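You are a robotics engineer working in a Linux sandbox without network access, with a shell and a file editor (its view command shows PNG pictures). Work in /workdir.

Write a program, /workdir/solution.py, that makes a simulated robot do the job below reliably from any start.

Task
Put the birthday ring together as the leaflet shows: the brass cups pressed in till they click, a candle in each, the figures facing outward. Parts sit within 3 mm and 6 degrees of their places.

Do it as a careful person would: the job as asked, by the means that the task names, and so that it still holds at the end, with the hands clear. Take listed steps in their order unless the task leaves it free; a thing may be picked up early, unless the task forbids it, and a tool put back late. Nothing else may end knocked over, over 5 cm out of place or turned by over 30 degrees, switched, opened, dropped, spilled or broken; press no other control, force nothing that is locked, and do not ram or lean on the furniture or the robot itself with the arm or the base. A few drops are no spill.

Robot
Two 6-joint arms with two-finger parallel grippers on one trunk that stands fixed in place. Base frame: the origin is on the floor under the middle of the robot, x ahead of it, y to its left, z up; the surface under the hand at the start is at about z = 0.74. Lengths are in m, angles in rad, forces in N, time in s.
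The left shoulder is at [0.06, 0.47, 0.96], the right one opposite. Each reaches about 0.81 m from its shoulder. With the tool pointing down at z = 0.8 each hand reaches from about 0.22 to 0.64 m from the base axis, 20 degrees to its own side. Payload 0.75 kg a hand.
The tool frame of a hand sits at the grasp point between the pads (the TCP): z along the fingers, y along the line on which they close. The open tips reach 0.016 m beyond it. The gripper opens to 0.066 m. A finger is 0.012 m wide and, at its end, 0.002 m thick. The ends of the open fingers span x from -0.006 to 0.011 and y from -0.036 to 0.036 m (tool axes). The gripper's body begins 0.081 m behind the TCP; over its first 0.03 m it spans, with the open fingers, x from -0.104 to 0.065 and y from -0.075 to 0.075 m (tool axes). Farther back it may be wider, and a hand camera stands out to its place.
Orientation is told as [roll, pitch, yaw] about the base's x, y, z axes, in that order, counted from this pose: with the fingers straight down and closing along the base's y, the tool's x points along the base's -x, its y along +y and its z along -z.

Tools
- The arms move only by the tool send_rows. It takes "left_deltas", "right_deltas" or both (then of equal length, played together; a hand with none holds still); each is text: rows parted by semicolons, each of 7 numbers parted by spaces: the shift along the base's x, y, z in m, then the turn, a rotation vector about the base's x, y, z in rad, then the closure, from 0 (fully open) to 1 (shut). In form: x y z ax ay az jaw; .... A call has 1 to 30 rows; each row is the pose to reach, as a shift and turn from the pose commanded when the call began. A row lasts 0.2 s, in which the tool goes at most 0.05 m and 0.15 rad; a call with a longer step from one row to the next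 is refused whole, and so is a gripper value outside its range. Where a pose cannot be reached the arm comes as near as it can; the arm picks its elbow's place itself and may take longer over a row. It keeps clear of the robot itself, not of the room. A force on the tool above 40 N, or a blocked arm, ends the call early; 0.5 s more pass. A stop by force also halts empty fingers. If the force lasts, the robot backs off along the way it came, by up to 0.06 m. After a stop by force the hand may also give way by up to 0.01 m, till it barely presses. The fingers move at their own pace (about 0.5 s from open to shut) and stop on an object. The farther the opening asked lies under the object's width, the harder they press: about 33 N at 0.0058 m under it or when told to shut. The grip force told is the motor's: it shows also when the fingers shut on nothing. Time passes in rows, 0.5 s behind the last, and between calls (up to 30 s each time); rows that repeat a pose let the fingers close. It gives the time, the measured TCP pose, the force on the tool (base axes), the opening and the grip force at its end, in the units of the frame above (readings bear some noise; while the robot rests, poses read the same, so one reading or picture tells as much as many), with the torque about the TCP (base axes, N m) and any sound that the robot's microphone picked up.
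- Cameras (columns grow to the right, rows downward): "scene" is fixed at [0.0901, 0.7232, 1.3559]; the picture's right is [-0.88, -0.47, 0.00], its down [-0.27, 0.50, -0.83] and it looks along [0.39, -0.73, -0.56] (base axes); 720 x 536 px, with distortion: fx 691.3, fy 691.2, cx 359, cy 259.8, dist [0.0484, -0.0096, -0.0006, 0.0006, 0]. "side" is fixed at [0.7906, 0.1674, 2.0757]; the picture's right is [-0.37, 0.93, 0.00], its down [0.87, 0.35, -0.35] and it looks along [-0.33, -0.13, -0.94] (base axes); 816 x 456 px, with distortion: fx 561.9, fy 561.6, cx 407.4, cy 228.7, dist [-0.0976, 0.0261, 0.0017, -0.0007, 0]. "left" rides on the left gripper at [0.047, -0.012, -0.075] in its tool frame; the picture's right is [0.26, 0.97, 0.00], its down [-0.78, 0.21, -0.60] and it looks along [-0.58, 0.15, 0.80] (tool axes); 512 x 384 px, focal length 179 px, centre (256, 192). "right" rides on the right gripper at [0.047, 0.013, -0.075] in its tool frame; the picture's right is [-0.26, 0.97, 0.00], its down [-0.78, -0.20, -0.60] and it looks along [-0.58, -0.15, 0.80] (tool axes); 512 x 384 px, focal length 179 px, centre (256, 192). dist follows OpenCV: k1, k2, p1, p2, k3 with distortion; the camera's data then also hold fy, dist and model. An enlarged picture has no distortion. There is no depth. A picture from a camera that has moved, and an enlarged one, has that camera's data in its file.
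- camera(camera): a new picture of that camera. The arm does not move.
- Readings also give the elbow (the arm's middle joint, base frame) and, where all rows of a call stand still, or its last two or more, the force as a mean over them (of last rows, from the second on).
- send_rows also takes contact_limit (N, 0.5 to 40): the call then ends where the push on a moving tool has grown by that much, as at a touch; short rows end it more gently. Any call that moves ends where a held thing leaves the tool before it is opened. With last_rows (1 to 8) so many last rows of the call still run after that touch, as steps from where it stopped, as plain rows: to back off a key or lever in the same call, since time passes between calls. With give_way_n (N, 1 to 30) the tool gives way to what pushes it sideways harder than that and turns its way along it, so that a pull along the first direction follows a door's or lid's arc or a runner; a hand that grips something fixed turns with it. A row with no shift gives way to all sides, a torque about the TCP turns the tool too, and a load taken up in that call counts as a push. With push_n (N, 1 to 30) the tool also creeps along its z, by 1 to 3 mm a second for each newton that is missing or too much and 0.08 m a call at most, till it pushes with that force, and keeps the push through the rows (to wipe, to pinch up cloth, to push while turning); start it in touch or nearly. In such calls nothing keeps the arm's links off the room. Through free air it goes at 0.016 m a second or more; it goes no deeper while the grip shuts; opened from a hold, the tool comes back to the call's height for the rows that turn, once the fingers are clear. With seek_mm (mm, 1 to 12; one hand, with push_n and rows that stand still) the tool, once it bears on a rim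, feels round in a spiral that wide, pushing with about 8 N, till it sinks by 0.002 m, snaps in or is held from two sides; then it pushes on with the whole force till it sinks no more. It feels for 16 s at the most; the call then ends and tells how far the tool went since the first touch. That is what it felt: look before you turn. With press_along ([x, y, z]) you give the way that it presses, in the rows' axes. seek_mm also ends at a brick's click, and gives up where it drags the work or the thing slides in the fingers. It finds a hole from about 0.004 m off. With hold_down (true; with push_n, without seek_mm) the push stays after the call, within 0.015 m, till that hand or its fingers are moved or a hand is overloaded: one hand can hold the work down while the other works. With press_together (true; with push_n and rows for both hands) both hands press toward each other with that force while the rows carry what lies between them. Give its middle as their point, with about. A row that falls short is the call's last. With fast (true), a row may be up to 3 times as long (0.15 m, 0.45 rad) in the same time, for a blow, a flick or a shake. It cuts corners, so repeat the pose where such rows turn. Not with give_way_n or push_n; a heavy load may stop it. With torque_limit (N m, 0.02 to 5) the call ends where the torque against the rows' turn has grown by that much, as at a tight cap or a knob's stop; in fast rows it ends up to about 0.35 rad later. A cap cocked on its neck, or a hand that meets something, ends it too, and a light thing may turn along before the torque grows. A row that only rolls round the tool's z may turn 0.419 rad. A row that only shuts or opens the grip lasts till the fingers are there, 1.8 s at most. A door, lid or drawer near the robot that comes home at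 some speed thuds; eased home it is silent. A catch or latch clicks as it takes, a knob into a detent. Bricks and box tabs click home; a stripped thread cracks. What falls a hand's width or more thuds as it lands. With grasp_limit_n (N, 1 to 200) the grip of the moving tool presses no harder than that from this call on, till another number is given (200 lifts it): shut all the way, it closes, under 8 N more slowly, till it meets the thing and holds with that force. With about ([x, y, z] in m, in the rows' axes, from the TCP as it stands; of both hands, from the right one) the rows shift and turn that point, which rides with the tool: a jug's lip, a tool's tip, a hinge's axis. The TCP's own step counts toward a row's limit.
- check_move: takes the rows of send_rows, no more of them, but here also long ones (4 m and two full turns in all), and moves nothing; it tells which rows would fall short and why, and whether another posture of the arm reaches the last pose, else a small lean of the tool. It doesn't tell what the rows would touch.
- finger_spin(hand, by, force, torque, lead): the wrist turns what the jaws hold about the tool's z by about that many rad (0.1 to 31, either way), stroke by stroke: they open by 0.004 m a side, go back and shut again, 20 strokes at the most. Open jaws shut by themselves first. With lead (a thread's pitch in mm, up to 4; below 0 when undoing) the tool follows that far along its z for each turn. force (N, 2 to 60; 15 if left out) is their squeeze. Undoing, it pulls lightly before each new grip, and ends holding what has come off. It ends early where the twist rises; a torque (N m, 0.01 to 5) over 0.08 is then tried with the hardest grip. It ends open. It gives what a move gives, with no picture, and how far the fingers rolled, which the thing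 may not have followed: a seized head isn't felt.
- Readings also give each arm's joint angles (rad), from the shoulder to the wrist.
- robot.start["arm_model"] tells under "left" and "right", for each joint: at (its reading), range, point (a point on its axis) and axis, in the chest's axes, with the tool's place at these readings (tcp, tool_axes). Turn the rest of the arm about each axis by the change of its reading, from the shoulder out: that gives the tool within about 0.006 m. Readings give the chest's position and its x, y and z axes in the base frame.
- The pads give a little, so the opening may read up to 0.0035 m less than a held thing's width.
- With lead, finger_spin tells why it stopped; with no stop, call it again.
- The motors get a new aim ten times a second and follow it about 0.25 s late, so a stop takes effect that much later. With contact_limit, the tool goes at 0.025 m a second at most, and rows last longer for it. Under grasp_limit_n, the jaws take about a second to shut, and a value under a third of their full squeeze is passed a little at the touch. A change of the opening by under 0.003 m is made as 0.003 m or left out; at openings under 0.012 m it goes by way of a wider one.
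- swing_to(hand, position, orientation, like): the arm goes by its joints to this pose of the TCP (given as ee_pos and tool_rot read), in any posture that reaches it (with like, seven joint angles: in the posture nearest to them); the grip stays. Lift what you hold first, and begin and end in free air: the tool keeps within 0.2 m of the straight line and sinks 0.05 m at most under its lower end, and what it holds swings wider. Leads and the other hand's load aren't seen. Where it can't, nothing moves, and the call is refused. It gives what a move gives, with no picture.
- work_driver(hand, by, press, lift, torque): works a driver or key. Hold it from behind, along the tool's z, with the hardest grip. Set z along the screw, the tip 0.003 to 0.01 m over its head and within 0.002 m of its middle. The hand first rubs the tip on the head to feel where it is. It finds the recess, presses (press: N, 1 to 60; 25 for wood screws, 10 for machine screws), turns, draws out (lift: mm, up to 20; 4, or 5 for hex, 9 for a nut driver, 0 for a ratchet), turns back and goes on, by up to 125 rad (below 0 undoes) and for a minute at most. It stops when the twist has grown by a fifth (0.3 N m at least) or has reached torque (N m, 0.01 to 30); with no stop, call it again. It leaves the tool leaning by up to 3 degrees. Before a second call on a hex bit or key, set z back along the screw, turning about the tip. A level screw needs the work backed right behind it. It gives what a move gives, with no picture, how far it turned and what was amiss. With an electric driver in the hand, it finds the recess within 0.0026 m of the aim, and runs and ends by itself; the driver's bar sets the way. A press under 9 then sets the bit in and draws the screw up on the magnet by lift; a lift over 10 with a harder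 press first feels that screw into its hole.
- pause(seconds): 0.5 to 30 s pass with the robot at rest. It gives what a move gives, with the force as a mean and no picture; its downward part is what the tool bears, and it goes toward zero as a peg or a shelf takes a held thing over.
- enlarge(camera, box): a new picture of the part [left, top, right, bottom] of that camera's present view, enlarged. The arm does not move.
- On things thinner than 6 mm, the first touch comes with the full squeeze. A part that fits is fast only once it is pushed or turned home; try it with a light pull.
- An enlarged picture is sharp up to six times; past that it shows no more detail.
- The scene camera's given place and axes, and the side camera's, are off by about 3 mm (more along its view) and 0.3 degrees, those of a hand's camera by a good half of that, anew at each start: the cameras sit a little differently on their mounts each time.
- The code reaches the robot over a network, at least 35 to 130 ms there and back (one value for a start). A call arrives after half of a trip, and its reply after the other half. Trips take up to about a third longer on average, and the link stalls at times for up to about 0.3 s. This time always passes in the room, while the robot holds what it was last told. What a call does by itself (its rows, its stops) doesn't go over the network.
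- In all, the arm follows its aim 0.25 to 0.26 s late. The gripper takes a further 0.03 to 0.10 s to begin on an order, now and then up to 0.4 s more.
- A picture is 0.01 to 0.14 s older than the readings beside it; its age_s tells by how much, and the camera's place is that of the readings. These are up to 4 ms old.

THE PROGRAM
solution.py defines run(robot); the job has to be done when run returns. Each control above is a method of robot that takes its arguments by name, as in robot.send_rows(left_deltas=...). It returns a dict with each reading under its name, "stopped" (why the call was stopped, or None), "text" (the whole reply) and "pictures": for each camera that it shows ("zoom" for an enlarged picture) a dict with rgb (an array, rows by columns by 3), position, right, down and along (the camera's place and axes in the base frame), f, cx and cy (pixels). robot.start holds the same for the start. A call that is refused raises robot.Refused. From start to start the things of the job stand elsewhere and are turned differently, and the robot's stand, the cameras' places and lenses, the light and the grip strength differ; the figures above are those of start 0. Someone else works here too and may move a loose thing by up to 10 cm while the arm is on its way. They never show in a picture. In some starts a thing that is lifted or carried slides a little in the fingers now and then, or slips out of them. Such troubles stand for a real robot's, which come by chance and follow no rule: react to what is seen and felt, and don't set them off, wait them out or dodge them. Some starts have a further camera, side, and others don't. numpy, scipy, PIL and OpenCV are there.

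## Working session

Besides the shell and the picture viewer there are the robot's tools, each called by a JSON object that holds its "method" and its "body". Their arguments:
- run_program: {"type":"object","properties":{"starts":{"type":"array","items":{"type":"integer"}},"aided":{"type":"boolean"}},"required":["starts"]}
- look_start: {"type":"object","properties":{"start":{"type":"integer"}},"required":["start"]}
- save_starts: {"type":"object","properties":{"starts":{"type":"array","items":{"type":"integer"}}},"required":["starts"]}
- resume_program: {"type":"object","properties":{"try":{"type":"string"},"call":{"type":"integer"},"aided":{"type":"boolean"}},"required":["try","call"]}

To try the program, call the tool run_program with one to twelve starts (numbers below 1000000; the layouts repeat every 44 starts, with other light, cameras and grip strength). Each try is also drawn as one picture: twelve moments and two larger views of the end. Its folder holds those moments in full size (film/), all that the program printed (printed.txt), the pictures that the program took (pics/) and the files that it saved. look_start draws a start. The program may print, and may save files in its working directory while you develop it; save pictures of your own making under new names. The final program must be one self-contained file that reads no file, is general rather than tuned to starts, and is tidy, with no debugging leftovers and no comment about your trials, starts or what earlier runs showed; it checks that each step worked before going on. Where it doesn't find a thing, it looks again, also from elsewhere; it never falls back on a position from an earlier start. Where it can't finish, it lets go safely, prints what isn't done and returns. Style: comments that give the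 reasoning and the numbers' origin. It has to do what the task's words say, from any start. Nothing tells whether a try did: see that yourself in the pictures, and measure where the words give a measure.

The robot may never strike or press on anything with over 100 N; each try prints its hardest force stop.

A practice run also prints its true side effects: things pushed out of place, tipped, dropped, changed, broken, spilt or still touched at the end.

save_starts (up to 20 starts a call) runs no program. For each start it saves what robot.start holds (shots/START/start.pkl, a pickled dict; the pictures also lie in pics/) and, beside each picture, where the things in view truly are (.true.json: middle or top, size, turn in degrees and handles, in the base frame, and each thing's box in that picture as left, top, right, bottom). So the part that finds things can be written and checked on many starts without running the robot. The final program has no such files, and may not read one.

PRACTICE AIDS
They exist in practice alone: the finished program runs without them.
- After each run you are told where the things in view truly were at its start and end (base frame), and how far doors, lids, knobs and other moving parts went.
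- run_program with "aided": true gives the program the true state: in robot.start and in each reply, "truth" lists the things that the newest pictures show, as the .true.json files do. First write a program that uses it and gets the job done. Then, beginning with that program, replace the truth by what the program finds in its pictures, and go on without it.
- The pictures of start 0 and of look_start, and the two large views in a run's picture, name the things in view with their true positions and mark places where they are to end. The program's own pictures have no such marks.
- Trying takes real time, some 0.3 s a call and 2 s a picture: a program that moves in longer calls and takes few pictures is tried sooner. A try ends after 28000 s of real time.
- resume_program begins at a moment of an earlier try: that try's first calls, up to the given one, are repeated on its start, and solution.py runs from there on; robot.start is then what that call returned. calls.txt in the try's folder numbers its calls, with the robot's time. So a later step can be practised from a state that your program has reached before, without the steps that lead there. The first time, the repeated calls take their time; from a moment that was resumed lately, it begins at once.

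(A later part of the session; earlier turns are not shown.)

```bash
cd /workdir; cat src/h_world.py; cat tools/dev.py; cat tools/stub.sh; cat tools/sum.sh
```

```text
from g_room import *


# ---------------------------------------------------------------- what the robot knows

# Where the right hand looks in a survey (the left one mirrors it): the point on the table, and the
# tool's yaw, lean and direction of lean in degrees. The postures differ in every joint, which the
# calibration needs, and they show each part of the table from several sides.
SURVEY = [(0.27, -0.22, 0, 0, 0), (0.45, -0.30, -90, 0, 0), (0.47, -0.20, 20, 10, 30),
          (0.66, -0.32, 0, 25, 0), (0.48, -0.14, 90, 10, 0), (0.50, 0.14, 150, 35, 60),
          (0.30, 0.10, 30, 25, 80), (0.42, 0.02, -60, 20, 70), (0.74, -0.05, 10, 50, 20)]
PARK = (0.29, -0.45, 1.08)         # in front of the arm's own shoulder, over everything
# How far the calibrated camera may still lie from its true pose.
CAMERA_SPREAD = spread([1.5 * MM, 1.5 * MM, 2 * MM], 0.3 * DEG)


# The share of a part's outline that has to fit. Parts that are there score 0.7 to 1 in a close
# picture, and a bare spot or a part that lies some millimetres off scores under 0.5.
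FITS = 0.55
APART = 20 * MM                    # quarters that are seen this far from their joint have left it


class Missing(Trouble):
    """A part is not where it was thought to be."""

    def __init__(self, thing, text="is not where it was"):
        super().__init__(f"the {thing} {text}")
        self.thing = thing


class Stuck(Trouble):
    """There is no way on with what is known of the table."""


class Thing:
    """One of the ring's parts. In a quarter's hole, it goes along with that quarter, its base."""

    def __init__(self, kind, T):
        self.kind, self.local, self.base = kind, T, None
        self.seated = self.clicked = False

    def __str__(self):
        return self.kind + " quarter" * (self.kind in QUARTERS)

    @property
    def T(self):
        return self.local if self.base is None else self.base.T @ self.local

    @T.setter
    def T(self, T):
        self.local = T if self.base is None else inverse(self.base.T) @ T

    def put(self, T, base=None):
        self.base, self.T = base, T

    def body(self, shift, offset):
        """A body to fit, which starts at an offset and may lie about shift from there."""
        # What is seen of a quarter may leave its place along its arc open; joined, it rarely turns.
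        T, yaw = shifted(self.T, offset), shift / 0.2 if self.seated and self.kind in QUARTERS else 5 * DEG
        if self.base is None:
            return resting_body(self.kind, T, shift, yaw)
        return Body(self.kind, T, spread(shift, [3 * DEG, 3 * DEG, yaw]), DEPTH[self.kind] + 0.5 * MM)


def outline_of(kind, T):
    return apply(T, corners(kind))


def narrowing(reach):
    """Search distances in pixels for a fit that may start this far off."""
    return [r for r in (reach, reach / 2, reach / 4) if r > 4] + [4, 3]


class World:
    """The arms and what they have seen, with moves that keep clear of all of it."""

    def __init__(self, robot):
        self.arms = [Arm(robot, name) for name in ("right", "left")]
        self.things, self.working = [], None
        self.table = self.first_table = self.fixed = None
        self.tours = 0

    def of_kind(self, *kinds):
        return [thing for thing in self.things if thing.kind in kinds]

    @property
    def ring(self):
        return [quarter for quarter in self.of_kind(*QUARTERS) if quarter.seated]

    def known(self, *without):
        return [(thing.kind, thing.T) for thing in self.things if thing not in without]

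    def room(self, *without):
        return Room(np.vstack([columns(*part) for part in self.known(*without)]), self.fixed)

    def parking(self, arm):
        return pose(DOWN, np.array(PARK) * [1, arm.side, 1])

    def tour(self):
        """Pictures of the whole table from 0.29 m above it; each tour turns the cameras anew."""
        self.use(None)
        spin = rot_z((0, 45, -45)[self.tours % 3] * DEG)
        self.tours += 1
        views = []
        for arm in self.arms:
            arm.jaw = 0.0
            for x, y, yaw, lean, toward in SURVEY:
                R = tool_axes(yaw * DEG * arm.side, lean * DEG, toward * DEG * arm.side)
                place = np.array([x, y * arm.side, TABLE]) + R[:, 2] * 0.29 / R[2, 2] - R[:, 0] * 0.025
                arm.follow(evenly(arm.q, np.clip(arm.joints(pose(R @ spin, place)), LOWEST, HIGHEST)))
                views.append(arm.wide_view())
            arm.follow(evenly(arm.q, arm.joints(self.parking(arm))))
        return views

    def begin(self):
        """Calibrate the arms on the quarters, and find everything."""
        for arm in self.arms:
            arm.swing(arm.joints(self.parking(arm)))
        for _ in range(3):
            views = self.tour()
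            if calibrate(self.arms, views):
                return self.survey(views)
        raise Trouble("the four quarters were not all found")

    def survey(self, views=(), sure=()):
        """Find the ring and the loose parts afresh, but for sure ones, and map what else is on the table."""
        views = list(views) or self.tour()
        for looks_left in (1, 0):
            self.things = [thing for thing in self.things if thing.seated or thing in sure]
            self.spot_ring(views)
            for kind in QUARTERS + FIGURES + ("cup", "candle"):
                if wanted := COUNTS[kind] - len(self.of_kind(kind)):
                    self.things += [Thing(kind, T) for T in self.sought(views, kind, wanted, AREA, 0.4)]
            if len(self.things) == sum(COUNTS.values()) or not looks_left:
                break
            views += self.tour()
        self.table = Table(views, self.known())
        self.first_table, self.fixed = self.first_table or self.table, fixed_room(self.table)

    def sought(self, views, kind, wanted, area, least, *lost):
        """The likeliest poses at which some views show parts of a kind that are not known.

        Other brass things look much like a cup on its side. So a part counts as less likely where
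        it does not stand upright, or where something foreign stood at first.
        """
        def belief(body, colour_score):
            upright = body.T[2, 2] > 0.9
            foreign = first and not first.room_at(body.T[:2, 3]) and not (upright and kind == "candle")
            return body.score * colour_score * (1 if upright else 0.6) * (0.5 if foreign else 1)

        known, first = self.known(*lost), self.first_table
        found = [(belief(*item), item[0]) for item in find(views, kind, wanted, area, known, bool(first))]
        taken, poses, middle = [T for other, T in known if other == kind], [], CORES[kind].mean(0)
        for chance, body in sorted(found, key=lambda item: -item[0]):
            if body.score > least and chance > 0.27 and all(
                    norm(apply(T, middle) - apply(body.T, middle)) > 15 * MM for T in taken + poses):
                poses.append(body.T)
        return poses[:wanted]

    def spot(self, thing, views, area):
        """Note where some views show a loose part, if they show it."""
        found = self.sought(views, thing.kind, 1, area, FITS, thing)
        if found:
            thing.put(found[0])
        return bool(found)

    def spot_ring(self, views, area=AREA):
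        """Note where some views show the joined quarters, if they do. From afar one of them may be
        fitted a centimetre along its arc, so all move as the middlemost does, unless they lie apart."""
        ring = self.ring
        seen = {quarter: T for quarter in ring for T in self.sought(views, quarter.kind, 1, area, FITS, *ring)}
        if not seen:
            return False
        moves = [T @ inverse(quarter.T) for quarter, T in seen.items()]
        places = np.array([quarter.T[:3, 3] for quarter in ring])
        move = min(moves, key=lambda a: sum(norm(apply(a, places) - apply(b, places)).sum() for b in moves))
        for quarter in ring:
            quarter.T = move @ quarter.T
            if norm(seen.get(quarter, quarter.T)[:2, 3] - quarter.T[:2, 3]) > APART:
                quarter.T = seen[quarter]
        return len(seen) >= min(len(ring), 3)

    def viewpoints(self, point, aside, distance):
        """Clear poses from which a camera sees a point at this distance, by an angle aside from
        the fingers' direction: the arm, the pose and the direction of sight for each."""
        room, found = self.room(), []
        for arm in self.arms:
            hand, away = hand_points(arm, OPEN), point - arm.shoulder
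            sight = unit(np.array([-np.sin(aside), -arm.eye[1, 3] / 0.1, np.cos(aside)]))
            for yaw in np.arange(0, 360, 30) * DEG:
                for lean in np.array([0, 20, 40]) * DEG:
                    R = tool_axes(yaw, lean, np.arctan2(away[1], away[0]))
                    T = pose(R, point - R @ (sight * distance + arm.eye[:3, 3]))
                    points = apply(T, hand)
                    if (arm.reaches(T, 0.05) and points[:, 2].min() > TABLE + 0.03
                            and room.clearance(points) >= MARGINS[-1]):
                        found.append((arm, T, R @ sight))
        return found

    def go_and_look(self, arm, T):
        self.use(arm)
        arm.jaw = 0.0
        self.travel(arm, T)

    def look_from(self, point, distance):
        """Bring a camera to this distance from a point, each time from as different a side as can
        be, six times at the most. Yields the arm."""
        options, sights = self.viewpoints(point, 14 * DEG, distance), []

        def worth(option):
            arm, T, sight = option
            effort = 0.04 * norm(arm.joints(T) - arm.q) + 0.1 * (arm is not self.working)
            return (norm(sight - sights).min() if sights else -0.5 * norm(sight + UP)) - effort

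        for _ in range(min(len(options), 6)):
            arm, T, sight = max(options, key=worth)
            sights.append(sight)
            self.go_and_look(arm, T)
            yield arm

    def look_round(self, centre):
        return (arm.wide_view() for arm in self.look_from(np.r_[centre[:2], TABLE], 0.27))

    def see_ring(self):
        """Measure the quarters against each other, in one enlarged picture of each from over their middle."""
        ring = self.ring
        arm = next(self.look_from(np.mean([quarter.T[:3, 3] for quarter in ring], 0), 0.27), None)
        if arm is None:
            raise Stuck("no camera can be brought over the ring")
        first, *more = (arm.close_view(outline_of(quarter.kind, quarter.T), 6 * MM) for quarter in ring)
        self.measure(first, ring, more=more)

    def close_looks(self, point, outline):
        """Close pictures of a point: from where the hand is, if it is near, and from two more sides."""
        if self.working and norm(self.working.T[:3, 3] - point) < 0.1:
            yield self.working.close_view(outline, 0.025)
        for _, arm in zip(range(2), self.look_from(point, 0.18)):
            yield arm.close_view(outline, 0.025)

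    def find_again(self, thing):
        """Whether a part is found round where it was last. If it is one of the joined quarters,
        the others will have moved with it."""
        joined = thing.seated = thing in self.ring
        centre, views = np.mean([part.T[:2, 3] for part in (self.ring if joined else [thing])], 0), []
        area = (np.maximum(centre - 0.2, AREA[0]), np.minimum(centre + 0.2, AREA[1]))
        for view in self.look_round(centre):
            views.append(view)
            if len(views) % 3 == 0 and (self.spot_ring(views, area) if joined else self.spot(thing, views, area)):
                return True
        return False

    def read_five(self, five):
        """Tell the five's front from its back, which only a picture of its face can."""
        middle = apply(five.T, [0, 0, 40 * MM])
        options = self.viewpoints(middle, 40 * DEG, 0.19) + self.viewpoints(middle, 20 * DEG, 0.17)
        options.sort(key=lambda option: -abs(option[2] @ five.T[:3, 1]) - 0.1 * (option[0] is self.working))
        lead = 0
        for arm, T, _ in options[:12:3]:
            self.go_and_look(arm, T)
            view = arm.close_view(outline_of("five", five.T))
            ways = [resting_body("five", five.T @ pose(rot_z(angle)), 3 * MM, 5 * DEG) for angle in (0, np.pi)]
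            for body in ways:
                fit([view], [body], None, self.known(five), narrowing(5 * MM * view.f / 0.18))
            if max(body.score for body in ways) > FITS:
                lead += ways[0].matched - ways[1].matched
            if abs(lead) > 0.12 * ways[0].count:
                five.T = five.T @ pose(rot_z(np.pi * (lead < 0)))
                return
        raise Missing(five, "cannot be read")

    def use(self, arm):
        """Only one arm is over the table at a time."""
        if self.working not in (None, arm):
            self.travel(self.working, self.parking(self.working))
        self.working = arm
        if arm is not None:
            # The robot may have reset the arm's aim unasked, and rows would carry that error along.
            arm.swing(arm.aim)

    def route(self, arm, goal, held, grip):
        """Up, across and down to a pose, as low as leaves room: what slips out should not fall far."""
        room, start = self.room(held), arm.T
        points = hand_points(arm, max(arm.width, OPEN * (1 - arm.jaw)))
        if held is not None:
            points = np.vstack([points, apply(grip, part_points(held.kind))])
        for rise in (0, 0.01, 0.02, 0.035, 0.05, 0.07, 0.09, 0.12, 0.16, 0.22):
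            level = min(start[2, 3], goal[2, 3]) + rise
            up, down = ([arm.joints(T)] + arm.upward(T, level - T[2, 3]) * int(level > T[2, 3])
                        for T in (start, goal))
            across = evenly(up[-1], down[-1])
            checked = np.linspace(up[-1], down[-1], 3 * len(across) + 1)
            swept = apply(np.array([arm.tool(q) for q in checked]), points)
            if swept[..., 2].min() > TABLE + 10 * MM and room.clearance(swept).min() >= 12 * MM:
                break
        return up[1:] + across + down[-2::-1]

    def travel(self, arm, goal, held=None, grip=None):
        for _ in range(4):
            if arm.follow(self.route(arm, goal, held, grip)):
                return
            # Only with the elbow stretched can its friction alone have stopped the move.
            if arm.q[2] > EASY_ELBOW or "force" not in arm.stop:
                break
        raise Stuck(f"the {arm.name} arm was stopped on its way: {arm.stop}")

    def measure(self, view, things, slack=4 * MM, held=None, more=()):
        """Fit things to a picture, and to more from the same place, and note where they are. The poses
        returned are those at which the arm, by its own calibration, will meet them; its errors so drop out."""
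        arm, views = view.arm, [view, *more]
        cups = [cup for cup in self.of_kind("cup") if cup.seated and cup.base in things and cup not in things]
        others = self.known(*things, *cups, held and held[0]) + ([(held[0].kind, arm.T @ held[1])] if held else [])
        # A fit finds a small part from 4 mm off, so where it fails it starts anew from all round.
        starts = [(np.zeros(3), slack), (np.zeros(3), 2.5 * slack)]
        starts += [(np.r_[offset, 0] * MM, slack) for radius, count in ((5, 7), (10, 13))
                   for offset in arc(0, 0, radius, 0, 360, count)[1:]]
        results = []
        for offset, shift in starts:
            bodies = [thing.body(shift, offset) for thing in things]
            for thing, body in zip(things, bodies):
                body.cups = [cup.local for cup in cups if cup.base is thing]
            fit(views, bodies, CAMERA_SPREAD, others, narrowing(shift * view.f / view.depth(things[0].T[:3, 3])))
            results.append((min(bodies, key=lambda body: body.score), bodies, arm.tool(view.q) @ inverse(view.tool)))
            for each in views:
                each.place()
            if results[-1][0].score > FITS + 0.15 or not results[-1][0].count:
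                break
        worst, bodies, own = max(results, key=lambda result: result[0].score)
        if worst.score < FITS:
            raise Missing(things[bodies.index(worst)])
        if things[0] in self.ring:
            # Joined quarters move together.
            shift = bodies[0].T[:3, 3] - things[0].T[:3, 3]
            for quarter in self.ring:
                quarter.T = shifted(quarter.T, shift)
        for thing, body in zip(things, bodies):
            thing.T = body.T
        return [own @ body.T for body in bodies]
# dev harness: logs and overlays round the real modules
import sys,pickle,os,time,traceback; sys.path[:0]=['/workdir/src','/workdir/tools']
import k_job, j_errand, h_world, i_plan, d_arm, c_vision
from k_job import *
from dbg import overlay
np.set_printoptions(precision=1,suppress=True,linewidth=200)
F=open('log.txt','a'); ROBOT=[None]; N=[0]; JOB=[None]
def log(*a): print(*a,file=F,flush=True)
def mm(v): return np.array(v)*1000
class Spy:
    USUAL=('time','left_','right_','chest','stops so far','right joints allow','left joints allow')
    def __init__(s,r): s.r=r; s.n=0; s.t=0
    seen=[]; tcp=[np.zeros(3)]
    def truth(s,r):
        t=r.get('truth') or []
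        if isinstance(t,dict): t=t.get('things',[])
        tcp=s.tcp=[np.array(r[h+'_ee_pos']) for h in('left','right') if h+'_ee_pos' in r] or s.tcp
        for x in t:
            c=np.array(x['centre']); n=x['name']
            if any(n==m and norm(c-d)<0.006 for m,d in s.seen): continue
            job=JOB[0]; e=job and job.errand
            if e and e.held is not None and min(norm(c-p) for p in tcp)<0.08: continue
            s.seen.append((n,c))
            if job and job.world.table is not None:
                near=min([norm(apply(th.T,CORES[th.kind].mean(0))[:2]-c[:2]) for th in job.world.things if th.kind in n.split() or (th.kind in QUARTERS and 'quarter' in n)],default=1)
                if near>0.015: log('MOVED',s.n,n,c.round(3).tolist(),'tilt',x.get('tilt'),'from belief %.0f mm'%(near*1000))
    def __getattr__(s,k):
        f=getattr(s.r,k)
        if not callable(f) or k=='Refused': return f
        def g(**kw):
            if s.n>=s.most: raise Enough()
            r=f(**kw); s.n+=1; s.t=r.get('time',s.t)
            s.truth(r)
            if k not in('camera','enlarge'):
                for l in r['text'].split('\n'):
                    if not l.startswith(s.USUAL): log('    >>',s.n,k,l[:200])
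            return r
        return g
def shot(view,items,tag=''):
    N[0]+=1; cv2.imwrite(f'o{N[0]:03d}{tag}.jpg',overlay(view,items)[...,::-1]); return N[0]
def save(job,name):
    w=job.world; r=w.arms[0].robot; fx=w.fixed; w.fixed=None; rs=[a.reply for a in w.arms]; e=job.errand; job.errand=None
    for a in w.arms: a.robot=None; a.reply=None
    pickle.dump(job,open(name,'wb')); w.fixed=fx; job.errand=e
    for a,x in zip(w.arms,rs): a.robot=r; a.reply=x
def restore(robot,path):
    job=pickle.load(open(path,'rb')); w=job.world; w.fixed=fixed_room(w.table); w.first_table=getattr(w,'first_table',w.table)
    for a in w.arms: a.robot=robot; a.read(robot.start)
    return job
def wrap_(cls,name,before=None,after=None):
    f=getattr(cls,name)
    def g(self,*a,**k):
        c=before(self,*a,**k) if before else None
        r=f(self,*a,**k)
        if after: after(self,r,c,*a,**k)
        return r
    setattr(cls,name,g)
LAST=[None]
def fit_(views,bodies,*a,**k):
    if LAST[0]==(id(views[0]),ROBOT[0].n,tuple(b.kind for b in bodies)):
        H=c_vision.fit(views,bodies,*a,**k); sc=min(b.score for b in bodies)
        if sc>LAST[1]+.05: LAST[1]=sc; log('     refit',f'o{shot(views[0],bodies,bodies[-1].kind)}',*[f'{b.kind} {b.score:.2f}/{b.count} {mm(difference(b.T,T))}' for b,T in zip(bodies,LAST[2])])
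        return H
    T0=[b.T.copy() for b in bodies]; v=views[0]
    rec=pickle.dumps(dict(raw=cv2.imencode('.jpg',v.raw,[1,96])[1],hidden=cv2.imencode('.png',v.hidden)[1],T=v.T,f=v.f,centre=v.centre,white=v.arm.white,bodies=bodies,args=a,tool=v.tool,arm=v.arm.name))
    H=c_vision.fit(views,bodies,*a,**k)
    LAST[:]=[(id(v),ROBOT[0].n,tuple(b.kind for b in bodies)) if bodies[0].kind!='five' or a[0] is not None or not a[1] else None,min(b.score for b in bodies),T0]
    n=shot(views[0],bodies,bodies[-1].kind); open(f'v{n:03d}.pkl','wb').write(rec)
    log('   fit',f'o{n}',*[f'{b.kind} {b.score:.2f}/{b.count} {mm(difference(b.T,T))}' for b,T in zip(bodies,T0)]); return H
h_world.fit=j_errand.fit=k_job.fit=fit_
def things(w): return '; '.join(f"{t.kind} {t.T[0,3]:.3f},{t.T[1,3]:.3f}"+(f" y{yaw_of(t.T)/DEG:.0f}" if t.kind not in('cup','candle') else '')+(' LYING' if t.T[2,2]<.9 else '') for t in w.things if not t.seated)
_find=h_world.find
def find_(views,kind,*a,**k):
    r=_find(views,kind,*a,**k); log('   find',kind,len(views),*[f"[{c*100:.0f} {b.score*100:.0f} {b.T[0,3]:.3f},{b.T[1,3]:.3f},{b.T[2,3]:.3f} t{lean_of(b.T)/DEG:.0f}]" for b,c in sorted(r,key=lambda x:-x[1]*x[0].score)[:a[0]+2]]); return r
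h_world.find=find_
def step0(job,place):
    n=ROBOT[0].n; save(job,f'j{n}.pkl'); log(f'STEP call {n} t {ROBOT[0].t:.0f}',place,'ring',mm(job.ring[:2,3]),round(yaw_of(job.ring)/DEG))
wrap_(Job,'step',step0)
wrap_(World,'survey',None,lambda w,*a,**k:log('SURVEY',things(w)))
wrap_(World,'find_again',lambda w,t:log('FIND AGAIN',t,'call',ROBOT[0].n))
wrap_(Errand,'approach',lambda e:log('  pick',e.kind,e.arm.name,'lean',e.grip.lean,'w',mm(e.grip.width),'final',e.move.final,'SKEW %.0f'%(e.move.skew/DEG)*bool(e.move.skew),mm(e.move.start[:2,3]),'->',mm(e.move.end[:2,3]),'elbow %.2f %.2f'%tuple(e.arm.joints(T@e.grip.T)[2] for T in (e.move.start,e.move.end)),'LYING'*int(e.move.start[2,2]<.9)),lambda e,r,c:r or log('  replan'))
wrap_(Errand,'pick',None,lambda e,r,c:log('  picked w',mm(e.arm.width).round(1),'held off',mm(difference(e.held,inverse(e.grip.T)))))
def dip1(a,r,c,T,p,span=0,height=0): d=difference(a.T@pose(None,p),T@pose(None,p)); log('   dip',ROBOT[0].n-c,'calls',mm(d),'F',a.reply[a.name+'_ft_force'])
wrap_(Arm,'dip',lambda *a,**k:ROBOT[0].n,dip1)
wrap_(Arm,'sink',lambda a,d:(ROBOT[0].n,a.T),lambda a,r,c,d:log('   sink',ROBOT[0].n-c[0],'calls, to seat',round((d-.004)*1000,1),'went',mm(difference(a.T,c[1])),'F',a.reply[a.name+'_ft_force']))
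wrap_(Arm,'press',lambda a,p,f:a.T@pose(None,p),lambda a,r,c,p,f:log('   press',f,'clicked',a.clicked,mm(difference(a.T@pose(None,p),c))))
wrap_(Errand,'give_up',lambda e:log('GIVE UP holds',e.holds(),'w',mm(e.arm.width)))
wrap_(Place,'misfit',None,lambda p,r,c,*a:log('  misfit',p,'%.1f mm %.1f deg'%(r[0]*1000,r[1]/DEG)))
wrap_(Job,'look_over',lambda j:(save(j,f'j{ROBOT[0].n}.pkl'),log('LOOK OVER call',ROBOT[0].n)))
P=open('plays.txt','a')
def play1(a,r,c,aims): print(ROBOT[0].n,a.name[0],sys._getframe(2).f_code.co_name,len(aims),'q',mm(a.q).round().astype(int),'aim-q',mm(a.aim-a.q).round().astype(int),'tcp',mm(a.T[:3,3]),'F',a.reply[a.name+'_ft_force'],'w',mm(a.width),file=P,flush=True)
wrap_(Arm,'play',None,play1)
wrap_(Arm,'dip',lambda a,T,p,span=0,height=0:print('DIP to q',mm(a.joints(T)).round().astype(int),'tcp',mm(T[:3,3]),file=P))
def swing1(a,r,c,q):
    if c[1] and np.abs(a.q-c[0]).max()>0.021: log('   DRIFT',ROBOT[0].n,a.name,mm(a.q-c[0]))
wrap_(Arm,'swing',lambda a,q:(a.q,q is a.aim),swing1)
import builtins
def print_(*a): log('PRINT',*a); None
k_job.print=print_
class Enough(BaseException): pass
def main(robot,resume=None,call=0,most=10**6):
    robot=ROBOT[0]=Spy(robot); robot.n=call; robot.most=call+most; t0=time.process_time()
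    job=JOB[0]=restore(robot,resume) if resume else Job(robot)
    try:
        if not resume: job.prepare()
        job.build()
    except Trouble as t: print_('GIVING UP '+str(t))
    except Enough: return
    except Exception: log(traceback.format_exc()); print('CRASH')
    job.withdraw()
    save(job,'end.pkl'); log('END',robot.n,'t',robot.t,'cpu',round(time.process_time()-t0),[str(p) for p in job.undone()]); print('undone',len(job.undone()))
# ring squareness
from t_round import errs
def ring1(w,r,c): log('  RING call',ROBOT[0].n,errs([q.T for k in QUARTERS for q in w.of_kind(k)]))
wrap_(World,'see_ring',None,ring1)
def grasp1(e,r,c): e.gr=e.arm.T
wrap_(Errand,'grasp',None,grasp1)
wrap_(Errand,'draw',lambda e,s:log('  DRAW',e.kind,mm(s)),None)
wrap_(Errand,'open_up',lambda e,*a:log('   let go, moved since grasp',mm(difference(e.arm.T,e.gr))) if hasattr(e,'gr') and norm(e.arm.T[:3,3]-e.gr[:3,3])<.015 else None)
wrap_(Job,'square',lambda j:j.places[3].filled and (save(j,f'j{ROBOT[0].n}.pkl'),log('SQUARE call',ROBOT[0].n)))
def each_step():
    wrap_(Job,'step',None,lambda j,r,c,p:j.world.see_ring() if j.places[3].filled and p not in (j.places[3],j.places[-1]) else None)
def end_looks():
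    def more(j,r,c):
        w=j.world; ring=w.ring
        for _,arm in zip(range(3),w.look_from(j.ring[:3,3],0.27)):
            v=[arm.close_view(outline_of(q.kind,q.T),6*MM) for q in ring]
            try: w.measure(v[0],ring,more=v[1:]); log('  END RING',errs([q.T for k in QUARTERS for q in w.of_kind(k)]))
            except Trouble as t: log('  END RING',t)
    wrap_(Job,'look_over',None,more)
#!/bin/bash
# stub.sh [RUN CALL [MOST_CALLS]] : dev harness as solution.py
if [ -n "$1" ]; then a=", '/workdir/runs/$1/j$2.pkl', $2"; fi
if [ -n "$3" ]; then a="$a, $3"; fi
printf "import sys; sys.path[:0]=['/workdir/tools']\nimport dev\ndef run(robot): dev.main(robot$a)\n" > /workdir/solution.py
#!/bin/bash
# sum.sh NNN : troubles of a batch
for d in /workdir/runs/$1_start*; do echo "== $(basename $d) $(grep END $d/log.txt | cut -c1-150) dips $(grep -c '   dip' $d/log.txt)"; grep -E 'PRINT|>>.*(stopped|out of reach|thud|left the tool)|Traceback|Error|MOVED|DRIFT' $d/log.txt | sed 's/PRINT Looking again, since//' | cut -c1-130 | uniq -c | head -${2:-12}; done
```

```bash
cd /workdir; cat src/d_arm.py
```

```text
from c_vision import *


# ---------------------------------------------------------------- the arms
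# Link lengths, joint ranges and the camera's mount are those of robot.start["arm_model"] and of
# the robot's description. The left arm is the mirror image of the right one.

UPPER_ARM, FOREARM, WRIST = 0.30585, 0.300, 0.1997
ELBOW_CRANK = 0.19595              # the upper arm's own bend
MOUNT = pose(np.array([[-0.2560, -0.7758, -0.5767], [0.9667, -0.2055, -0.1527],
                       [0.0, -0.5966, 0.8025]]), (0.0472, 0.01245, -0.0755))
# Inside the joints' ranges, and clear of a straight elbow or wrist: with the elbow under 0.75 rad
# its friction alone reads as nearly the 40 N that stop a move.
LOWEST = np.array([-1.3, -1.0, 0.75, -2.2, 0.3, -2.98])
HIGHEST = np.array([2.0, 1.18, 2.7, 2.2, 2.14, 2.98])
EASY_ELBOW = 0.9                   # bent this far, the elbow's friction reads as 30 N at the most
# Friction keeps each joint this far behind its aim (rad), and the arm hangs this far under it,
# with the wrist 0.45 m out. At the shoulder both grow with the reach, by the second row a metre.
DRAG = np.array([[2.5, 21.0, 10.0, 2.5, 5.5, 4.0], [0, 24.0, 0, 0, 0, 0]]) * 1e-3
SAG = np.array([[0.0, 23.0, 6.0, 0.0, 0.5, 0.0], [0, 53.0, 0, 0, 0, 0]]) * 1e-3
# The torque with which each joint follows its aim (N m per rad), from its lag under a push. The
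# elbow's friction bears half of what comes on it, so it counts as twice as stiff as it is.
STIFFNESS = np.array([43.0, 265.0, 450.0, 24.0, 45.0, 10.0])


class Trouble(Exception):
    """A step did not go as planned; the text says how."""


class Arm:
    """One arm. Poses are true ones, as far as errors holds what its readings get wrong."""

    def __init__(self, robot, name):
        self.robot, self.name = robot, name
        self.side = 1 if name == "right" else -1
        self.shoulder = np.array([0.06, -0.47 * self.side, 0.96])
        mirror = np.diag([1.0, self.side, 1.0, 1.0])
        self.mount = mirror @ MOUNT @ np.diag([self.side, 1.0, 1.0, 1.0])
        self.calibrate(np.zeros(18))
        self.drag, self.sag = DRAG.copy(), SAG.copy()
        self.white = np.ones(3, np.float32)
        self.jaw, self.clicked = 0.0, False
        self.frame = robot.start["pictures"][name]     # a whole picture, for the camera's lens
        self.read(robot.start)
        self.aim, self.stop = self.q, None

    def calibrate(self, errors):
        """Errors: six of the joints' zeros, six of the shoulder's pose, six of the camera's."""
        self.errors = errors
        self.base = nudged(pose(None, self.shoulder), errors[6:12]) @ pose(None, -self.shoulder)
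        self.eye = nudged(self.mount, errors[12:])

    def reading(self, q):
        """The tool's pose that the robot reads, or is told, at these joint angles."""
        waist = rot_z(self.side * q[0])
        forearm = waist @ rot_y(q[1] + q[2])
        R = forearm @ rot_z(self.side * q[3]) @ rot_y(q[4]) @ rot_z(self.side * q[5])
        elbow = self.shoulder + waist @ rot_y(q[1] + ELBOW_CRANK)[:, 2] * UPPER_ARM
        return pose(R, elbow + forearm[:, 2] * FOREARM + R[:, 2] * WRIST)

    def angles(self, T, elbow=ELBOW_CRANK):
        """The inverse of reading, elbow up; the wrist stays in the reach of this elbow angle."""
        x, y, z = (T[..., :3, 3] - T[..., :3, 2] * WRIST - self.shoulder).T
        reach = UPPER_ARM ** 2 + FOREARM ** 2 + 2 * UPPER_ARM * FOREARM * np.cos(elbow - ELBOW_CRANK)
        waist, out = np.arctan2(y, x), np.minimum(np.hypot(x, y), np.sqrt(np.abs(reach - z ** 2)))
        cosine = (out ** 2 + z ** 2 - UPPER_ARM ** 2 - FOREARM ** 2) / (2 * UPPER_ARM * FOREARM)
        bend = np.arccos(np.clip(cosine, -1, 1))
        rise = np.arctan2(out, z) - np.arctan2(FOREARM * np.sin(bend), UPPER_ARM + FOREARM * np.cos(bend))
        M = rot_y(-rise - bend) @ rot_z(-waist) @ T[..., :3, :3]
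        return np.stack([self.side * waist, rise - ELBOW_CRANK, bend + ELBOW_CRANK,
                         self.side * np.arctan2(M[..., 1, 2], M[..., 0, 2]),
                         np.arccos(np.clip(M[..., 2, 2], -1, 1)),
                         self.side * np.arctan2(M[..., 2, 1], -M[..., 2, 0])], -1)

    def tool(self, q):
        return self.base @ self.reading(q + self.errors[:6])

    def joints(self, T, elbow=0.5):
        q = self.angles(inverse(self.base) @ T, elbow + self.errors[2]) - self.errors[:6]
        q[..., 5] = wrap(q[..., 5])
        return q

    def reaches(self, T, margin=0.0):
        q = self.joints(T)
        return ((q >= LOWEST + margin) & (q <= HIGHEST - margin)).all(-1)

    @property
    def T(self):
        return self.tool(self.q)

    def read(self, reply):
        # The pose is told in finer steps than the joints are, so the joints are taken from it.
        roll, pitch, yaw = reply[self.name + "_tool_rot"]
        self.q = self.angles(pose(rot_z(yaw) @ rot_y(pitch) @ rot_x(roll) @ DOWN,
                                  reply[self.name + "_ee_pos"]))
        self.width = reply[self.name + "_gripper_width"]
        self.clicked |= any(sound in str(reply.get("heard")) for sound in ("snap", "click"))
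        self.reply = reply

    def swing(self, q):
        """Aim at these joint angles in absolute terms, which rows, being relative, cannot do."""
        T = self.reading(q)
        R = T[:3, :3] @ DOWN
        angles = [np.arctan2(R[2, 1], R[2, 2]), -np.arcsin(R[2, 0]), np.arctan2(R[1, 0], R[0, 0])]
        with contextlib.suppress(self.robot.Refused):
            self.read(self.robot.swing_to(hand=self.name, position=T[:3, 3].tolist(),
                                          orientation=[float(a) for a in angles],
                                          like=np.insert(q, 2, 0.0).tolist()))
            self.aim = self.q if self.reply["stopped"] else q

    def play(self, aims):
        """Send the joints through these aims. Returns whether they ran without a stop."""
        steps = []
        for aim in aims:
            last = steps[-1] if steps else self.aim
            step = difference(self.reading(aim), self.reading(last))
            count = int(max(norm(step[:3]) / 0.036, norm(step[3:]) / 0.12)) + 1
            steps += [last + (aim - last) * (i + 1) / count for i in range(count)]
        for first in range(0, len(steps), 24):
            chunk, origin = steps[first:first + 24], self.reading(self.aim)
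            rows = "; ".join(" ".join(f"{v:.5f}" for v in (*difference(self.reading(q), origin), self.jaw))
                             for q in chunk)
            self.read(self.robot.send_rows(**{self.name + "_deltas": rows}))
            short = "out of reach" in self.reply["text"]
            self.aim, self.stop = chunk[-1], self.reply["stopped"] or "a row fell short" * short
            if self.stop:
                # A stop leaves the aim near where the arm has got to; it is set anew.
                self.aim = self.q
                self.swing(self.aim_for(np.zeros(6)))
                return False
        return True

    def lag(self, q, way):
        """How far each joint's aim is from it while it turns this way (1 or -1) or rests (0)."""
        out = UPPER_ARM * np.sin(q[1] + ELBOW_CRANK) + FOREARM * np.sin(q[1] + q[2])
        return np.array([1, out - 0.45]) @ (way * self.drag - self.sag)

    def follow(self, path):
        """Move the joints along a path, aiming ahead of it by what their friction holds back."""
        path = np.array(path)
        moves = np.diff(np.vstack([self.q, path]), axis=0)
        way, travelled, aims = np.zeros(6), np.zeros(6), []
        for q, move in zip(path, moves):
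            # A joint turns about only for more than the 1.5 mrad step of its encoder.
            travelled = np.where(move * travelled < 0, move, travelled + move)
            way = np.where(np.abs(travelled) > 1.2e-3, np.sign(travelled), way)
            aims.append(q + self.lag(q, way))
        # The slack is taken up first, so that all joints set off together.
        first = path[min(2, len(path) - 1)] - self.q
        if not self.play([self.q + self.lag(self.q, np.sign(first) * (np.abs(first) > 1.2e-3))] + aims):
            return False
        # Each arm has its own friction, which is learnt a little from every move.
        more = np.clip(self.aim - self.q - self.lag(self.q, way), -DRAG[0], DRAG[0]) * np.abs(way)
        self.drag[0] += 0.12 * more * way
        self.sag[0] -= 0.12 * more
        return True

    def line(self, start, end, step=0.02, elbow=0.5):
        """Joint angles along a straight line between two poses, as near as the arm reaches."""
        whole = difference(end, start)
        count = int(max(norm(whole[:3]) / step, norm(whole[3:]) / 0.1)) + 1
        poses = np.array([nudged(start, whole * (i + 1) / count) for i in range(count)])
        return list(np.clip(self.joints(poses, elbow), LOWEST - 0.08, HIGHEST + 0.04))

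    def upward(self, T, height, step=0.02):
        """A line straight up, but drawn in by some millimetres where it would stretch the elbow."""
        return self.line(T, shifted(T, UP * height), step, min(self.joints(T)[2], EASY_ELBOW))

    def glide(self, T, step=0.02):
        return self.follow(self.line(self.T, T, step))

    def lift(self, height):
        return self.follow(self.upward(self.T, height, 0.006))

    def slopes(self, point):
        """How a point of the tool moves, and how the tool turns, with each joint."""
        at = pose(None, point)
        return np.array([difference(self.tool(self.q + step) @ at, self.T @ at)
                         for step in np.eye(6) * 1e-5]).T / 1e-5

    def aim_for(self, step):
        """The aim for a small step; joints that are to stay aim at the middle of their slack."""
        return self.q + step + self.lag(self.q, np.sign(step))

    def nudge(self, step, still=()):
        """A correction. A joint that rests further behind its aim than expected has that much more
        friction, so the step is added to that aim. The joints named as still keep theirs."""
        aim = self.aim_for(step)
        aim = np.where((self.aim + step - aim) * step > 0, self.aim + step, aim)
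        aim[list(still)] = self.aim[list(still)]
        return self.play([aim])

    def relax(self):
        return self.play([self.aim_for(np.zeros(6))])

    def dip(self, T, point, span=0.0, height=7 * MM):
        """Lower a point of the tool through where it is at the pose T, true to about 0.7 mm.

        Joints that set off together stick and slip by a millimetre or two. So the waist and the
        elbow line up a little higher, and the shoulder alone goes down. A feature that spans some
        length has to be turned right as well.
        """
        hover = self.joints(T)
        hover[1] += height / self.slopes(point)[2, 1]
        if not self.follow(list(np.linspace(self.q, hover, 5)[1:])):
            return False
        at, used = pose(None, point), [0, 1, 2, 5][:3 + (span > 0)]
        for nudges_left in range(7, -1, -1):
            J, miss = self.slopes(point), difference(T @ at, self.T @ at)
            left = miss - J[:, 1] * miss[2] / J[2, 1]
            if norm(left[:2]) + span * abs(left[5]) < 0.6 * MM + span * 0.004 or not nudges_left:
                break
            step = np.zeros(6)
            step[used] = np.linalg.solve(J[np.ix_(used, used)], miss[used])
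            if not self.nudge(step * (np.abs(step) > [0.0005, 0, 0.001, 0, 0, 0.002]), still=[1, 3, 4]):
                return False
        aim = self.aim_for(np.eye(6)[1] * (miss[2] - 3 * MM) / J[2, 1])
        return self.play([(self.aim + aim) / 2, aim])

    def sink(self, depth):
        """Go straight down, giving way sideways, till something bears the tool or by this depth.

        The arm gives 0.3 mm a newton near its shoulder and 1.2 mm far out; no step presses with
        more than 11 N.
        """
        floor = self.T[2, 3] - depth
        stride = min(8 * MM, 11 * (self.slopes(np.zeros(3))[2] ** 2 / STIFFNESS).sum())
        while self.T[2, 3] > floor:
            before = self.T
            step = self.joints(shifted(before, -UP * stride)) - self.q
            aim = self.aim_for(step * [0, 1, 0, 0, 0, 0]) + step * [1, 0, 1, 1, 1, 1]
            if not self.play([aim - step / 2, aim]):
                return False
            if before[2, 3] - self.T[2, 3] < 0.375 * stride:
                break
        return True

    def press(self, point, force):
        """Press a point of the tool straight down with a force, and ease off again."""
        step = self.slopes(point)[:3].T @ (-UP * force) / STIFFNESS
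        touch = self.aim_for(step * [0, 1, 0, 0, 0, 0]) - step * [0, 1, 0, 0, 0, 0]
        self.play([touch + step * share for share in (0.2, 0.4, 0.6, 0.8, 1, 1, 1, 1, 0.5, 0)])

    def set_jaw(self, width):
        self.jaw = float(np.clip(1 - width / OPEN, 0, 1))
        return self.play([self.aim])

    def picture(self, box):
        return self.robot.enlarge(camera=self.name, box=[int(v) for v in box])["pictures"]["zoom"]

    def wide_view(self):
        """The upper half of the camera's view, which the fingers leave free, at twice the size."""
        left, right = self.picture((0, 0, 256, 192)), self.picture((256, 0, 512, 192))
        return HandView(self, dict(left, rgb=np.hstack([left["rgb"], right["rgb"]])))

    def close_view(self, points, border=12 * MM):
        """A picture enlarged, by four times at most, to what lies round these points."""
        local = apply(inverse(self.T @ self.eye), points)
        depth = np.maximum(local[:, 2:], 0.03)
        f, centre, size = self.frame["f"], [self.frame["cx"], self.frame["cy"]], np.array([512, 384])
        low = np.clip(((local[:, :2] - border) / depth * f).min(0) + centre, 0, size)
        high = np.clip(((local[:, :2] + border) / depth * f).max(0) + centre, 0, size)
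        extent = np.ceil(128 * max(((high - low) / size).max(), 0.25)) * np.array([4, 3])
        corner = np.clip(np.rint((low + high - extent) / 2), 0, size - extent)
        return HandView(self, self.picture((*corner, *(corner + extent))))


def evenly(start, end):
    """Joint angles that go evenly from start to end."""
    count = int((np.abs(end - start) / [0.05, 0.05, 0.05, 0.09, 0.09, 0.09]).max()) + 1
    return list(np.linspace(start, end, count + 1)[1:])


class HandView(View):
    """A picture from a hand's camera, in which the fingers hide their part."""

    def __init__(self, arm, picture):
        super().__init__(picture, arm.white)
        self.arm, self.q, self.width = arm, arm.q, arm.width
        self.place()

    def place(self):
        """Put the camera where the arm's calibration has it."""
        tool = self.arm.tool(self.q)
        self.T = tool @ self.arm.eye
        fingers = self.draw(finger_solids(self.width), tool)
        self.hidden = cv2.dilate(fingers, np.ones((2 * int(self.f / 90) + 1,) * 2, np.uint8))

    @property
    def tool(self):
        """The tool's pose that goes with the camera's, which a fit may have corrected."""
        return self.T @ inverse(self.arm.eye)


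def tool_axes(yaw, lean=0.0, toward=0.0):
    """Fingers down with the camera behind them as seen along yaw, then leant to point toward."""
    return turn(lean * np.array([np.sin(toward), -np.cos(toward), 0])) @ rot_z(yaw) @ DOWN
```

```bash
cd /workdir; tools/sum.sh 059 20; grep -n -E 'red|RING|SQUARE|DRAW' runs/059_start353/log.txt | head -80 | cut -c1-200
```

```text
== 059_start308 END 818 t 1185.4 cpu 98 [] dips 35
      1 MOVED 118 brass candle cup [0.325, 0.092, 0.752] tilt 0 from belief 60 mm
      1  the yellow quarter does not go in.
== 059_start318 END 662 t 1005.0 cpu 77 [] dips 27
      1 MOVED 200 brass candle cup [0.472, -0.113, 0.753] tilt 1 from belief 55 mm
      1  the cup is not where it was.
== 059_start350 END 691 t 975.2 cpu 69 [] dips 26
== 059_start353 END 933 t 1427.5 cpu 105 [] dips 37
      1 MOVED 238 ring quarter [0.363, -0.158, 0.749] tilt 0 from belief 19 mm
      1 MOVED 238 ring quarter [0.432, -0.078, 0.749] tilt 0 from belief 25 mm
      1 MOVED 238 ring quarter [0.355, -0.006, 0.749] tilt 0 from belief 20 mm
      1  the red quarter does not sit right.
== 059_start360 END 652 t 989.1 cpu 76 [] dips 26
      1 MOVED 84 ring quarter [0.277, 0.258, 0.749] tilt 0 from belief 65 mm
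      1  the yellow quarter is not where it was.
== 059_start361 END 640 t 966.2 cpu 67 [] dips 27
== 059_start362 END 1423 t 2399.6 cpu 279 ['a heart in the red quarter'] dips 27
      1 MOVED 87 ring quarter [0.288, 0.24, 0.749] tilt 0 from belief 62 mm
      1  the blue quarter is not where it was.
      1 MOVED 683 heart figure [0.779, -0.288, 0.75] tilt 99 from belief 56 mm
      1  the heart slipped out of the fingers.
      9  no hand can bring the heart to its place.
== 059_start394 END 679 t 956.2 cpu 69 [] dips 24
== 059_start406 END 674 t 1029.9 cpu 76 [] dips 26
      1     >> 274 send_rows stopped in row 7 (left hand): the force on the tool passed its limit at 40 N (the readings are from after the
== 059_start438 END 738 t 1084.4 cpu 86 [] dips 25
      1  the five is not where it was.
4:   find red 18 [99 100 0.520,0.181,0.740 t0] [52 26 0.451,0.199,0.740 t0] [47 21 0.579,0.206,0.740 t0]
10:SURVEY blue 0.314,0.026 y86; green 0.516,0.039 y-89; yellow 0.333,0.206 y-84; red 0.520,0.181 y-169; five 0.385,-0.114 y48; flower 0.348,-0.239 y82; heart 0.364,-0.172 y70; cup 0.505,-0.135; cup 0.
65:STEP call 179 t 313 the red quarter ring [356.4 -98.5] -180
66:  pick red left lean -16 w 44.0 final True  [520.4 181.3] -> [ 273.5 -100. ] elbow 1.37 1.00 
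67:   fit o27 red 0.99/312 [-0.9 -0.   0.  -0.3 -0.2  3.8]
68:   fit o28 red 0.99/277 [-0.2 -0.5 -1.  -1.8  3.6 -9.3]
72:   fit o31 red 0.99/278 [-0.   0.  -0.1  0.8  0.  -3.4]
79:   fit o35 red 0.99/285 [ -0.   -0.9   0.2 -89.8  -0.4   0.5]
86:   fit o39 red 1.00/279 [   0.    -0.9    0.4 -104.3   -7.1   -0.7]
93:   fit o40 yellow 0.10/157 [ 0.7  0.4  0.  -0.   0.   0.6] red 0.08/218 [-0.8  0.1 -0.  -0.  -0.   8. ]
94:   fit o41 yellow 0.08/205 [-0.2  0.1 -0.   0.   0.   0.1] red 0.08/192 [-0.6  0.3 -0.  -0.  -0.   8.9]
95:   fit o42 yellow 0.05/154 [ 0.2 -0.3  0.   0.  -0.   1.3] red 0.04/145 [-0.3  0.   0.  -0.   0.  -1.8]
96:     refit o43 yellow 0.09/171 [-4.8 -9.2 -0.   0.  -0.   0.5] red 0.10/126 [-5.4 -8.4  0.   0.  -0.   4.1]
97:PRINT Looking again, since the red quarter does not sit right.
99:FIND AGAIN red quarter call 252
100:   find red 3 [97 94 0.270,-0.077,0.740 t0] [58 40 0.295,-0.020,0.740 t0]
109:SURVEY red 0.270,-0.077 y89; five 0.277,0.100 y93; flower 0.348,-0.239 y80; heart 0.292,-0.262 y40; cup 0.397,-0.277; cup 0.504,-0.135; cup 0.444,0.009; cup 0.255,-0.010; cup 0.716,-0.351; candle 
112:STEP call 332 t 549 the red quarter ring [359.  -80.4] -177
120:STEP call 350 t 605 the red quarter ring [359.  -80.4] -177
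130:STEP call 368 t 632 the red quarter ring [359.  -80.4] -177
131:   fit o54 yellow 0.82/199 [ -0.3   3.1   0.    0.   -0.  -11.1] red 0.99/177 [ 0.7 -0.8  0.  -0.   0.1  6. ]
132:  misfit the red quarter 0.7 mm 2.7 deg
133:SQUARE call 372
134:   fit o55 blue 0.36/528 [ 0.3 -2.9 -0.  -0.1 -0.  28.2] green 0.97/464 [-0.4 -1.6  0.  -0.1  0.1 -3.3] yellow 1.00/539 [ 0.7  1.5 -0.  -0.   0.2 -9.5] red 0.98/462 [-0.4  0.9  0.  -0.1  0.2 -1.1]
135:     refit o56 blue 0.99/540 [ 0.6 -3.9  0.  -0.2  0.  51.5] green 0.97/468 [-0.6 -1.6  0.  -0.1  0.1 -3.6] yellow 1.00/538 [ 0.6  1.5 -0.  -0.   0.1 -9.6] red 0.97/467 [-0.5  0.9 -0.  -0.1  0.1 -
136:  RING call 378 worst 13.7 yellow dx   6.9 dy   5.0 yaw -4.54 skew -2.31
139:  DRAW yellow [-5.5 -0.6  0. ]
142:   fit o58 blue 0.95/537 [-3.2  0.4  0.  -0.2 -0.2  0.5] green 0.96/484 [-3.9  0.6  0.   0.  -0.   4.8] yellow 0.99/509 [ 3.3 -0.2 -0.1  0.1  0.   2.7] red 0.96/419 [-3.   0.4  0.   0.1  0.1  3.4]
143:  RING call 396 worst 13.6 yellow dx   6.3 dy   5.0 yaw -4.42 skew -2.17
146:  DRAW yellow [-5.  -0.5  0. ]
149:   fit o60 blue 0.95/520 [-2.6 -0.9  0.  -0.3 -0.1  7.7] green 0.96/495 [-2.8 -0.9 -0.1 -0.2  0.1  0.1] yellow 0.89/529 [ 1.5  0.1  0.1 -0.2  0.   5.7] red 0.95/421 [-2.6 -1.  -0.1  0.1  0.1 -3.2]
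150:  RING call 416 worst 13.9 yellow dx   7.6 dy   5.6 yaw -4.53 skew -2.64
153:  DRAW yellow [-6.  -0.7  0. ]
156:   fit o62 blue 0.98/497 [-3.2  0.3  0.  -0.2 -0.4 -0.8] green 0.96/439 [-3.9  0.  -0.1 -0.2 -0.5  6.2] yellow 0.91/557 [ 0.  -1.5  0.1  0.  -0.  14.1] red 0.86/421 [-3.6 -0.9 -0.  -0.1  0.1  6. ]
157:  RING call 436 worst 12.8 yellow dx   6.0 dy   4.8 yaw -3.68 skew -2.67
160:  DRAW yellow [-4.8 -0.5 -0. ]
163:   fit o64 blue 0.97/538 [-2.6 -0.1 -0.  -0.3 -0.5  8.1] green 0.98/493 [-2.9  0.9 -0.  -0.1  0.1  3.6] yellow 0.99/521 [ 0.9  1.2  0.1 -0.3  0.  -2. ] red 0.95/430 [-3.4 -0.4 -0.   0.1  0.1  6.6]
164:  RING call 456 worst 13.2 yellow dx   6.7 dy   5.0 yaw -4.26 skew -2.55
239:STEP call 625 t 982 a cup in the red quarter ring [332.7 -86.3] -173
244:   fit o95 red 0.98/217 [ 0.9  0.4 -0.   0.3  0.1  4. ]
248:   fit o97 red 0.98/142 [-0.5 -0.3  0.   0.1 -0.   4.9] cup 0.98/128 [ 0.1  0.  -0.4  0.1 -1.9  0. ]
249:  misfit a cup in the red quarter 0.6 mm 0.1 deg
250:STEP call 657 t 1038 a cup in the red quarter ring [333.1 -86.1] -173
251:   fit o98 red 0.97/234 [-0.5 -0.4  0.   0.4  0.1 -9.7]
299:STEP call 754 t 1173 a candle in the red quarter ring [336.2 -82.6] -174
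304:   fit o121 red 0.99/233 [-0.2 -0.9  0.  -0.3  0.1 14.6]
308:   fit o123 red 0.99/171 [ 0.2  0.   0.  -0.2  0.1  4.6] candle 0.97/62 [-0.5 -1.1 -0.3 13.1 -7.7 -2.7]
309:  misfit a candle in the red quarter 1.5 mm 0.6 deg
334:STEP call 823 t 1281 a heart in the red quarter ring [335.2 -83.2] -173
339:   fit o138 red 0.95/206 [-1.1 -0.8  0.  -0.2  0.   1.4]
343:   fit o140 red 0.97/180 [-0.6 -0.9 -0.  -0.1 -0.2 -4. ] heart 0.92/113 [ 0.1  0.3  0.3 16.1  2.5  2.5]
344:  misfit a heart in the red quarter 1.1 mm 0.7 deg
345:SQUARE call 844
346:   fit o141 blue 0.95/638 [ 2.4  1.4 -0.   0.1  0.2  9.8] green 0.95/348 [ 1.7  3.3  0.  -0.3  0.1  8.2] yellow 0.93/318 [-0.7  1.2  0.   0.1  0.1  5.3] red 0.91/453 [ 0.2 -0.4 -0.  -0.2  0.1 -0.3
347:  RING call 850 worst 13.6 yellow dx   6.7 dy   5.1 yaw -4.03 skew -2.74
350:  DRAW five [-5.3 -0.7 -0. ]
353:   fit o143 blue 0.97/461 [-0.1  1.3  0.  -0.1 -0.1 14.7] green 0.91/452 [-3.6  2.4 -0.   0.1 -0.2 30.6] yellow 0.96/452 [ 1.8  1.4 -0.  -0.1 -0.  13.8] red 0.95/350 [-1.7 -0.8  0.   0.2 -0.  37.2
354:  RING call 869 worst 13.0 yellow dx   4.4 dy   4.9 yaw -4.08 skew -1.61
357:  DRAW five [-3.5 -0.5 -0. ]
360:   fit o145 blue 0.96/451 [-0.8 -1.   0.1  0.   0.  22.7] green 0.93/443 [-1.7  0.2 -0.   0.1 -0.1  8.4] yellow 0.97/460 [ 1.8 -0.5 -0.  -0.1  0.  17. ] red 0.95/370 [-1.6 -2.4  0.   0.4 -0.1  5.9
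361:  RING call 892 worst 13.2 yellow dx   6.6 dy   4.8 yaw -4.41 skew -2.34
364:  DRAW five [-5.2 -0.9 -0. ]
367:   fit o147 blue 0.96/445 [-0.3 -0.3  0.1  0.1  0.  10.3] green 0.93/464 [-2.5  0.7 -0.   0.2 -0.3 24.8] yellow 0.98/453 [ 2.   0.1 -0.1 -0.2  0.2 18.3] red 0.93/355 [-2.3 -2.3  0.   0.2 -0.  29.5
368:  RING call 909 worst 12.9 yellow dx   4.0 dy   4.8 yaw -3.95 skew -1.61
371:  DRAW five [-3.2 -0.6 -0. ]
374:   fit o149 blue 0.96/441 [-0.3 -0.7  0.1 -0.  -0.  26.2] green 0.94/466 [-2.3  0.9 -0.   0.2 -0.4 19.5] yellow 0.99/443 [ 0.2 -0.4 -0.1 -0.1  0.3 22.6] red 0.94/358 [-1.6 -3.   0.   0.3 -0.  17.1
375:  RING call 927 worst 12.9 yellow dx   5.0 dy   5.0 yaw -4.16 skew -1.96
381:   fit o152 yellow 0.95/92 [ 0.  -0.1 -0.  -0.   0.   0.9] red 0.98/123 [-0.7 -0.9  0.   0.1  0.   5.6]
382:  misfit the red quarter 0.5 mm 1.9 deg
391:   fit o157 red 0.95/121 [-0.6  0.8  0.   0.1 -0.   2.1] candle 1.00/30 [-0.2  0.5  0.4 -4.6 -3.8 -2. ]
392:  misfit a candle in the red quarter 0.7 mm 0.2 deg
397:   fit o160 red 0.95/123 [-0.  -0.2  0.   0.1 -0.   0.3] heart 0.94/48 [ 0.4 -0.  -0.3 -2.6  2.8 13.3]
398:  misfit a heart in the red quarter 0.6 mm 0.7 deg
```

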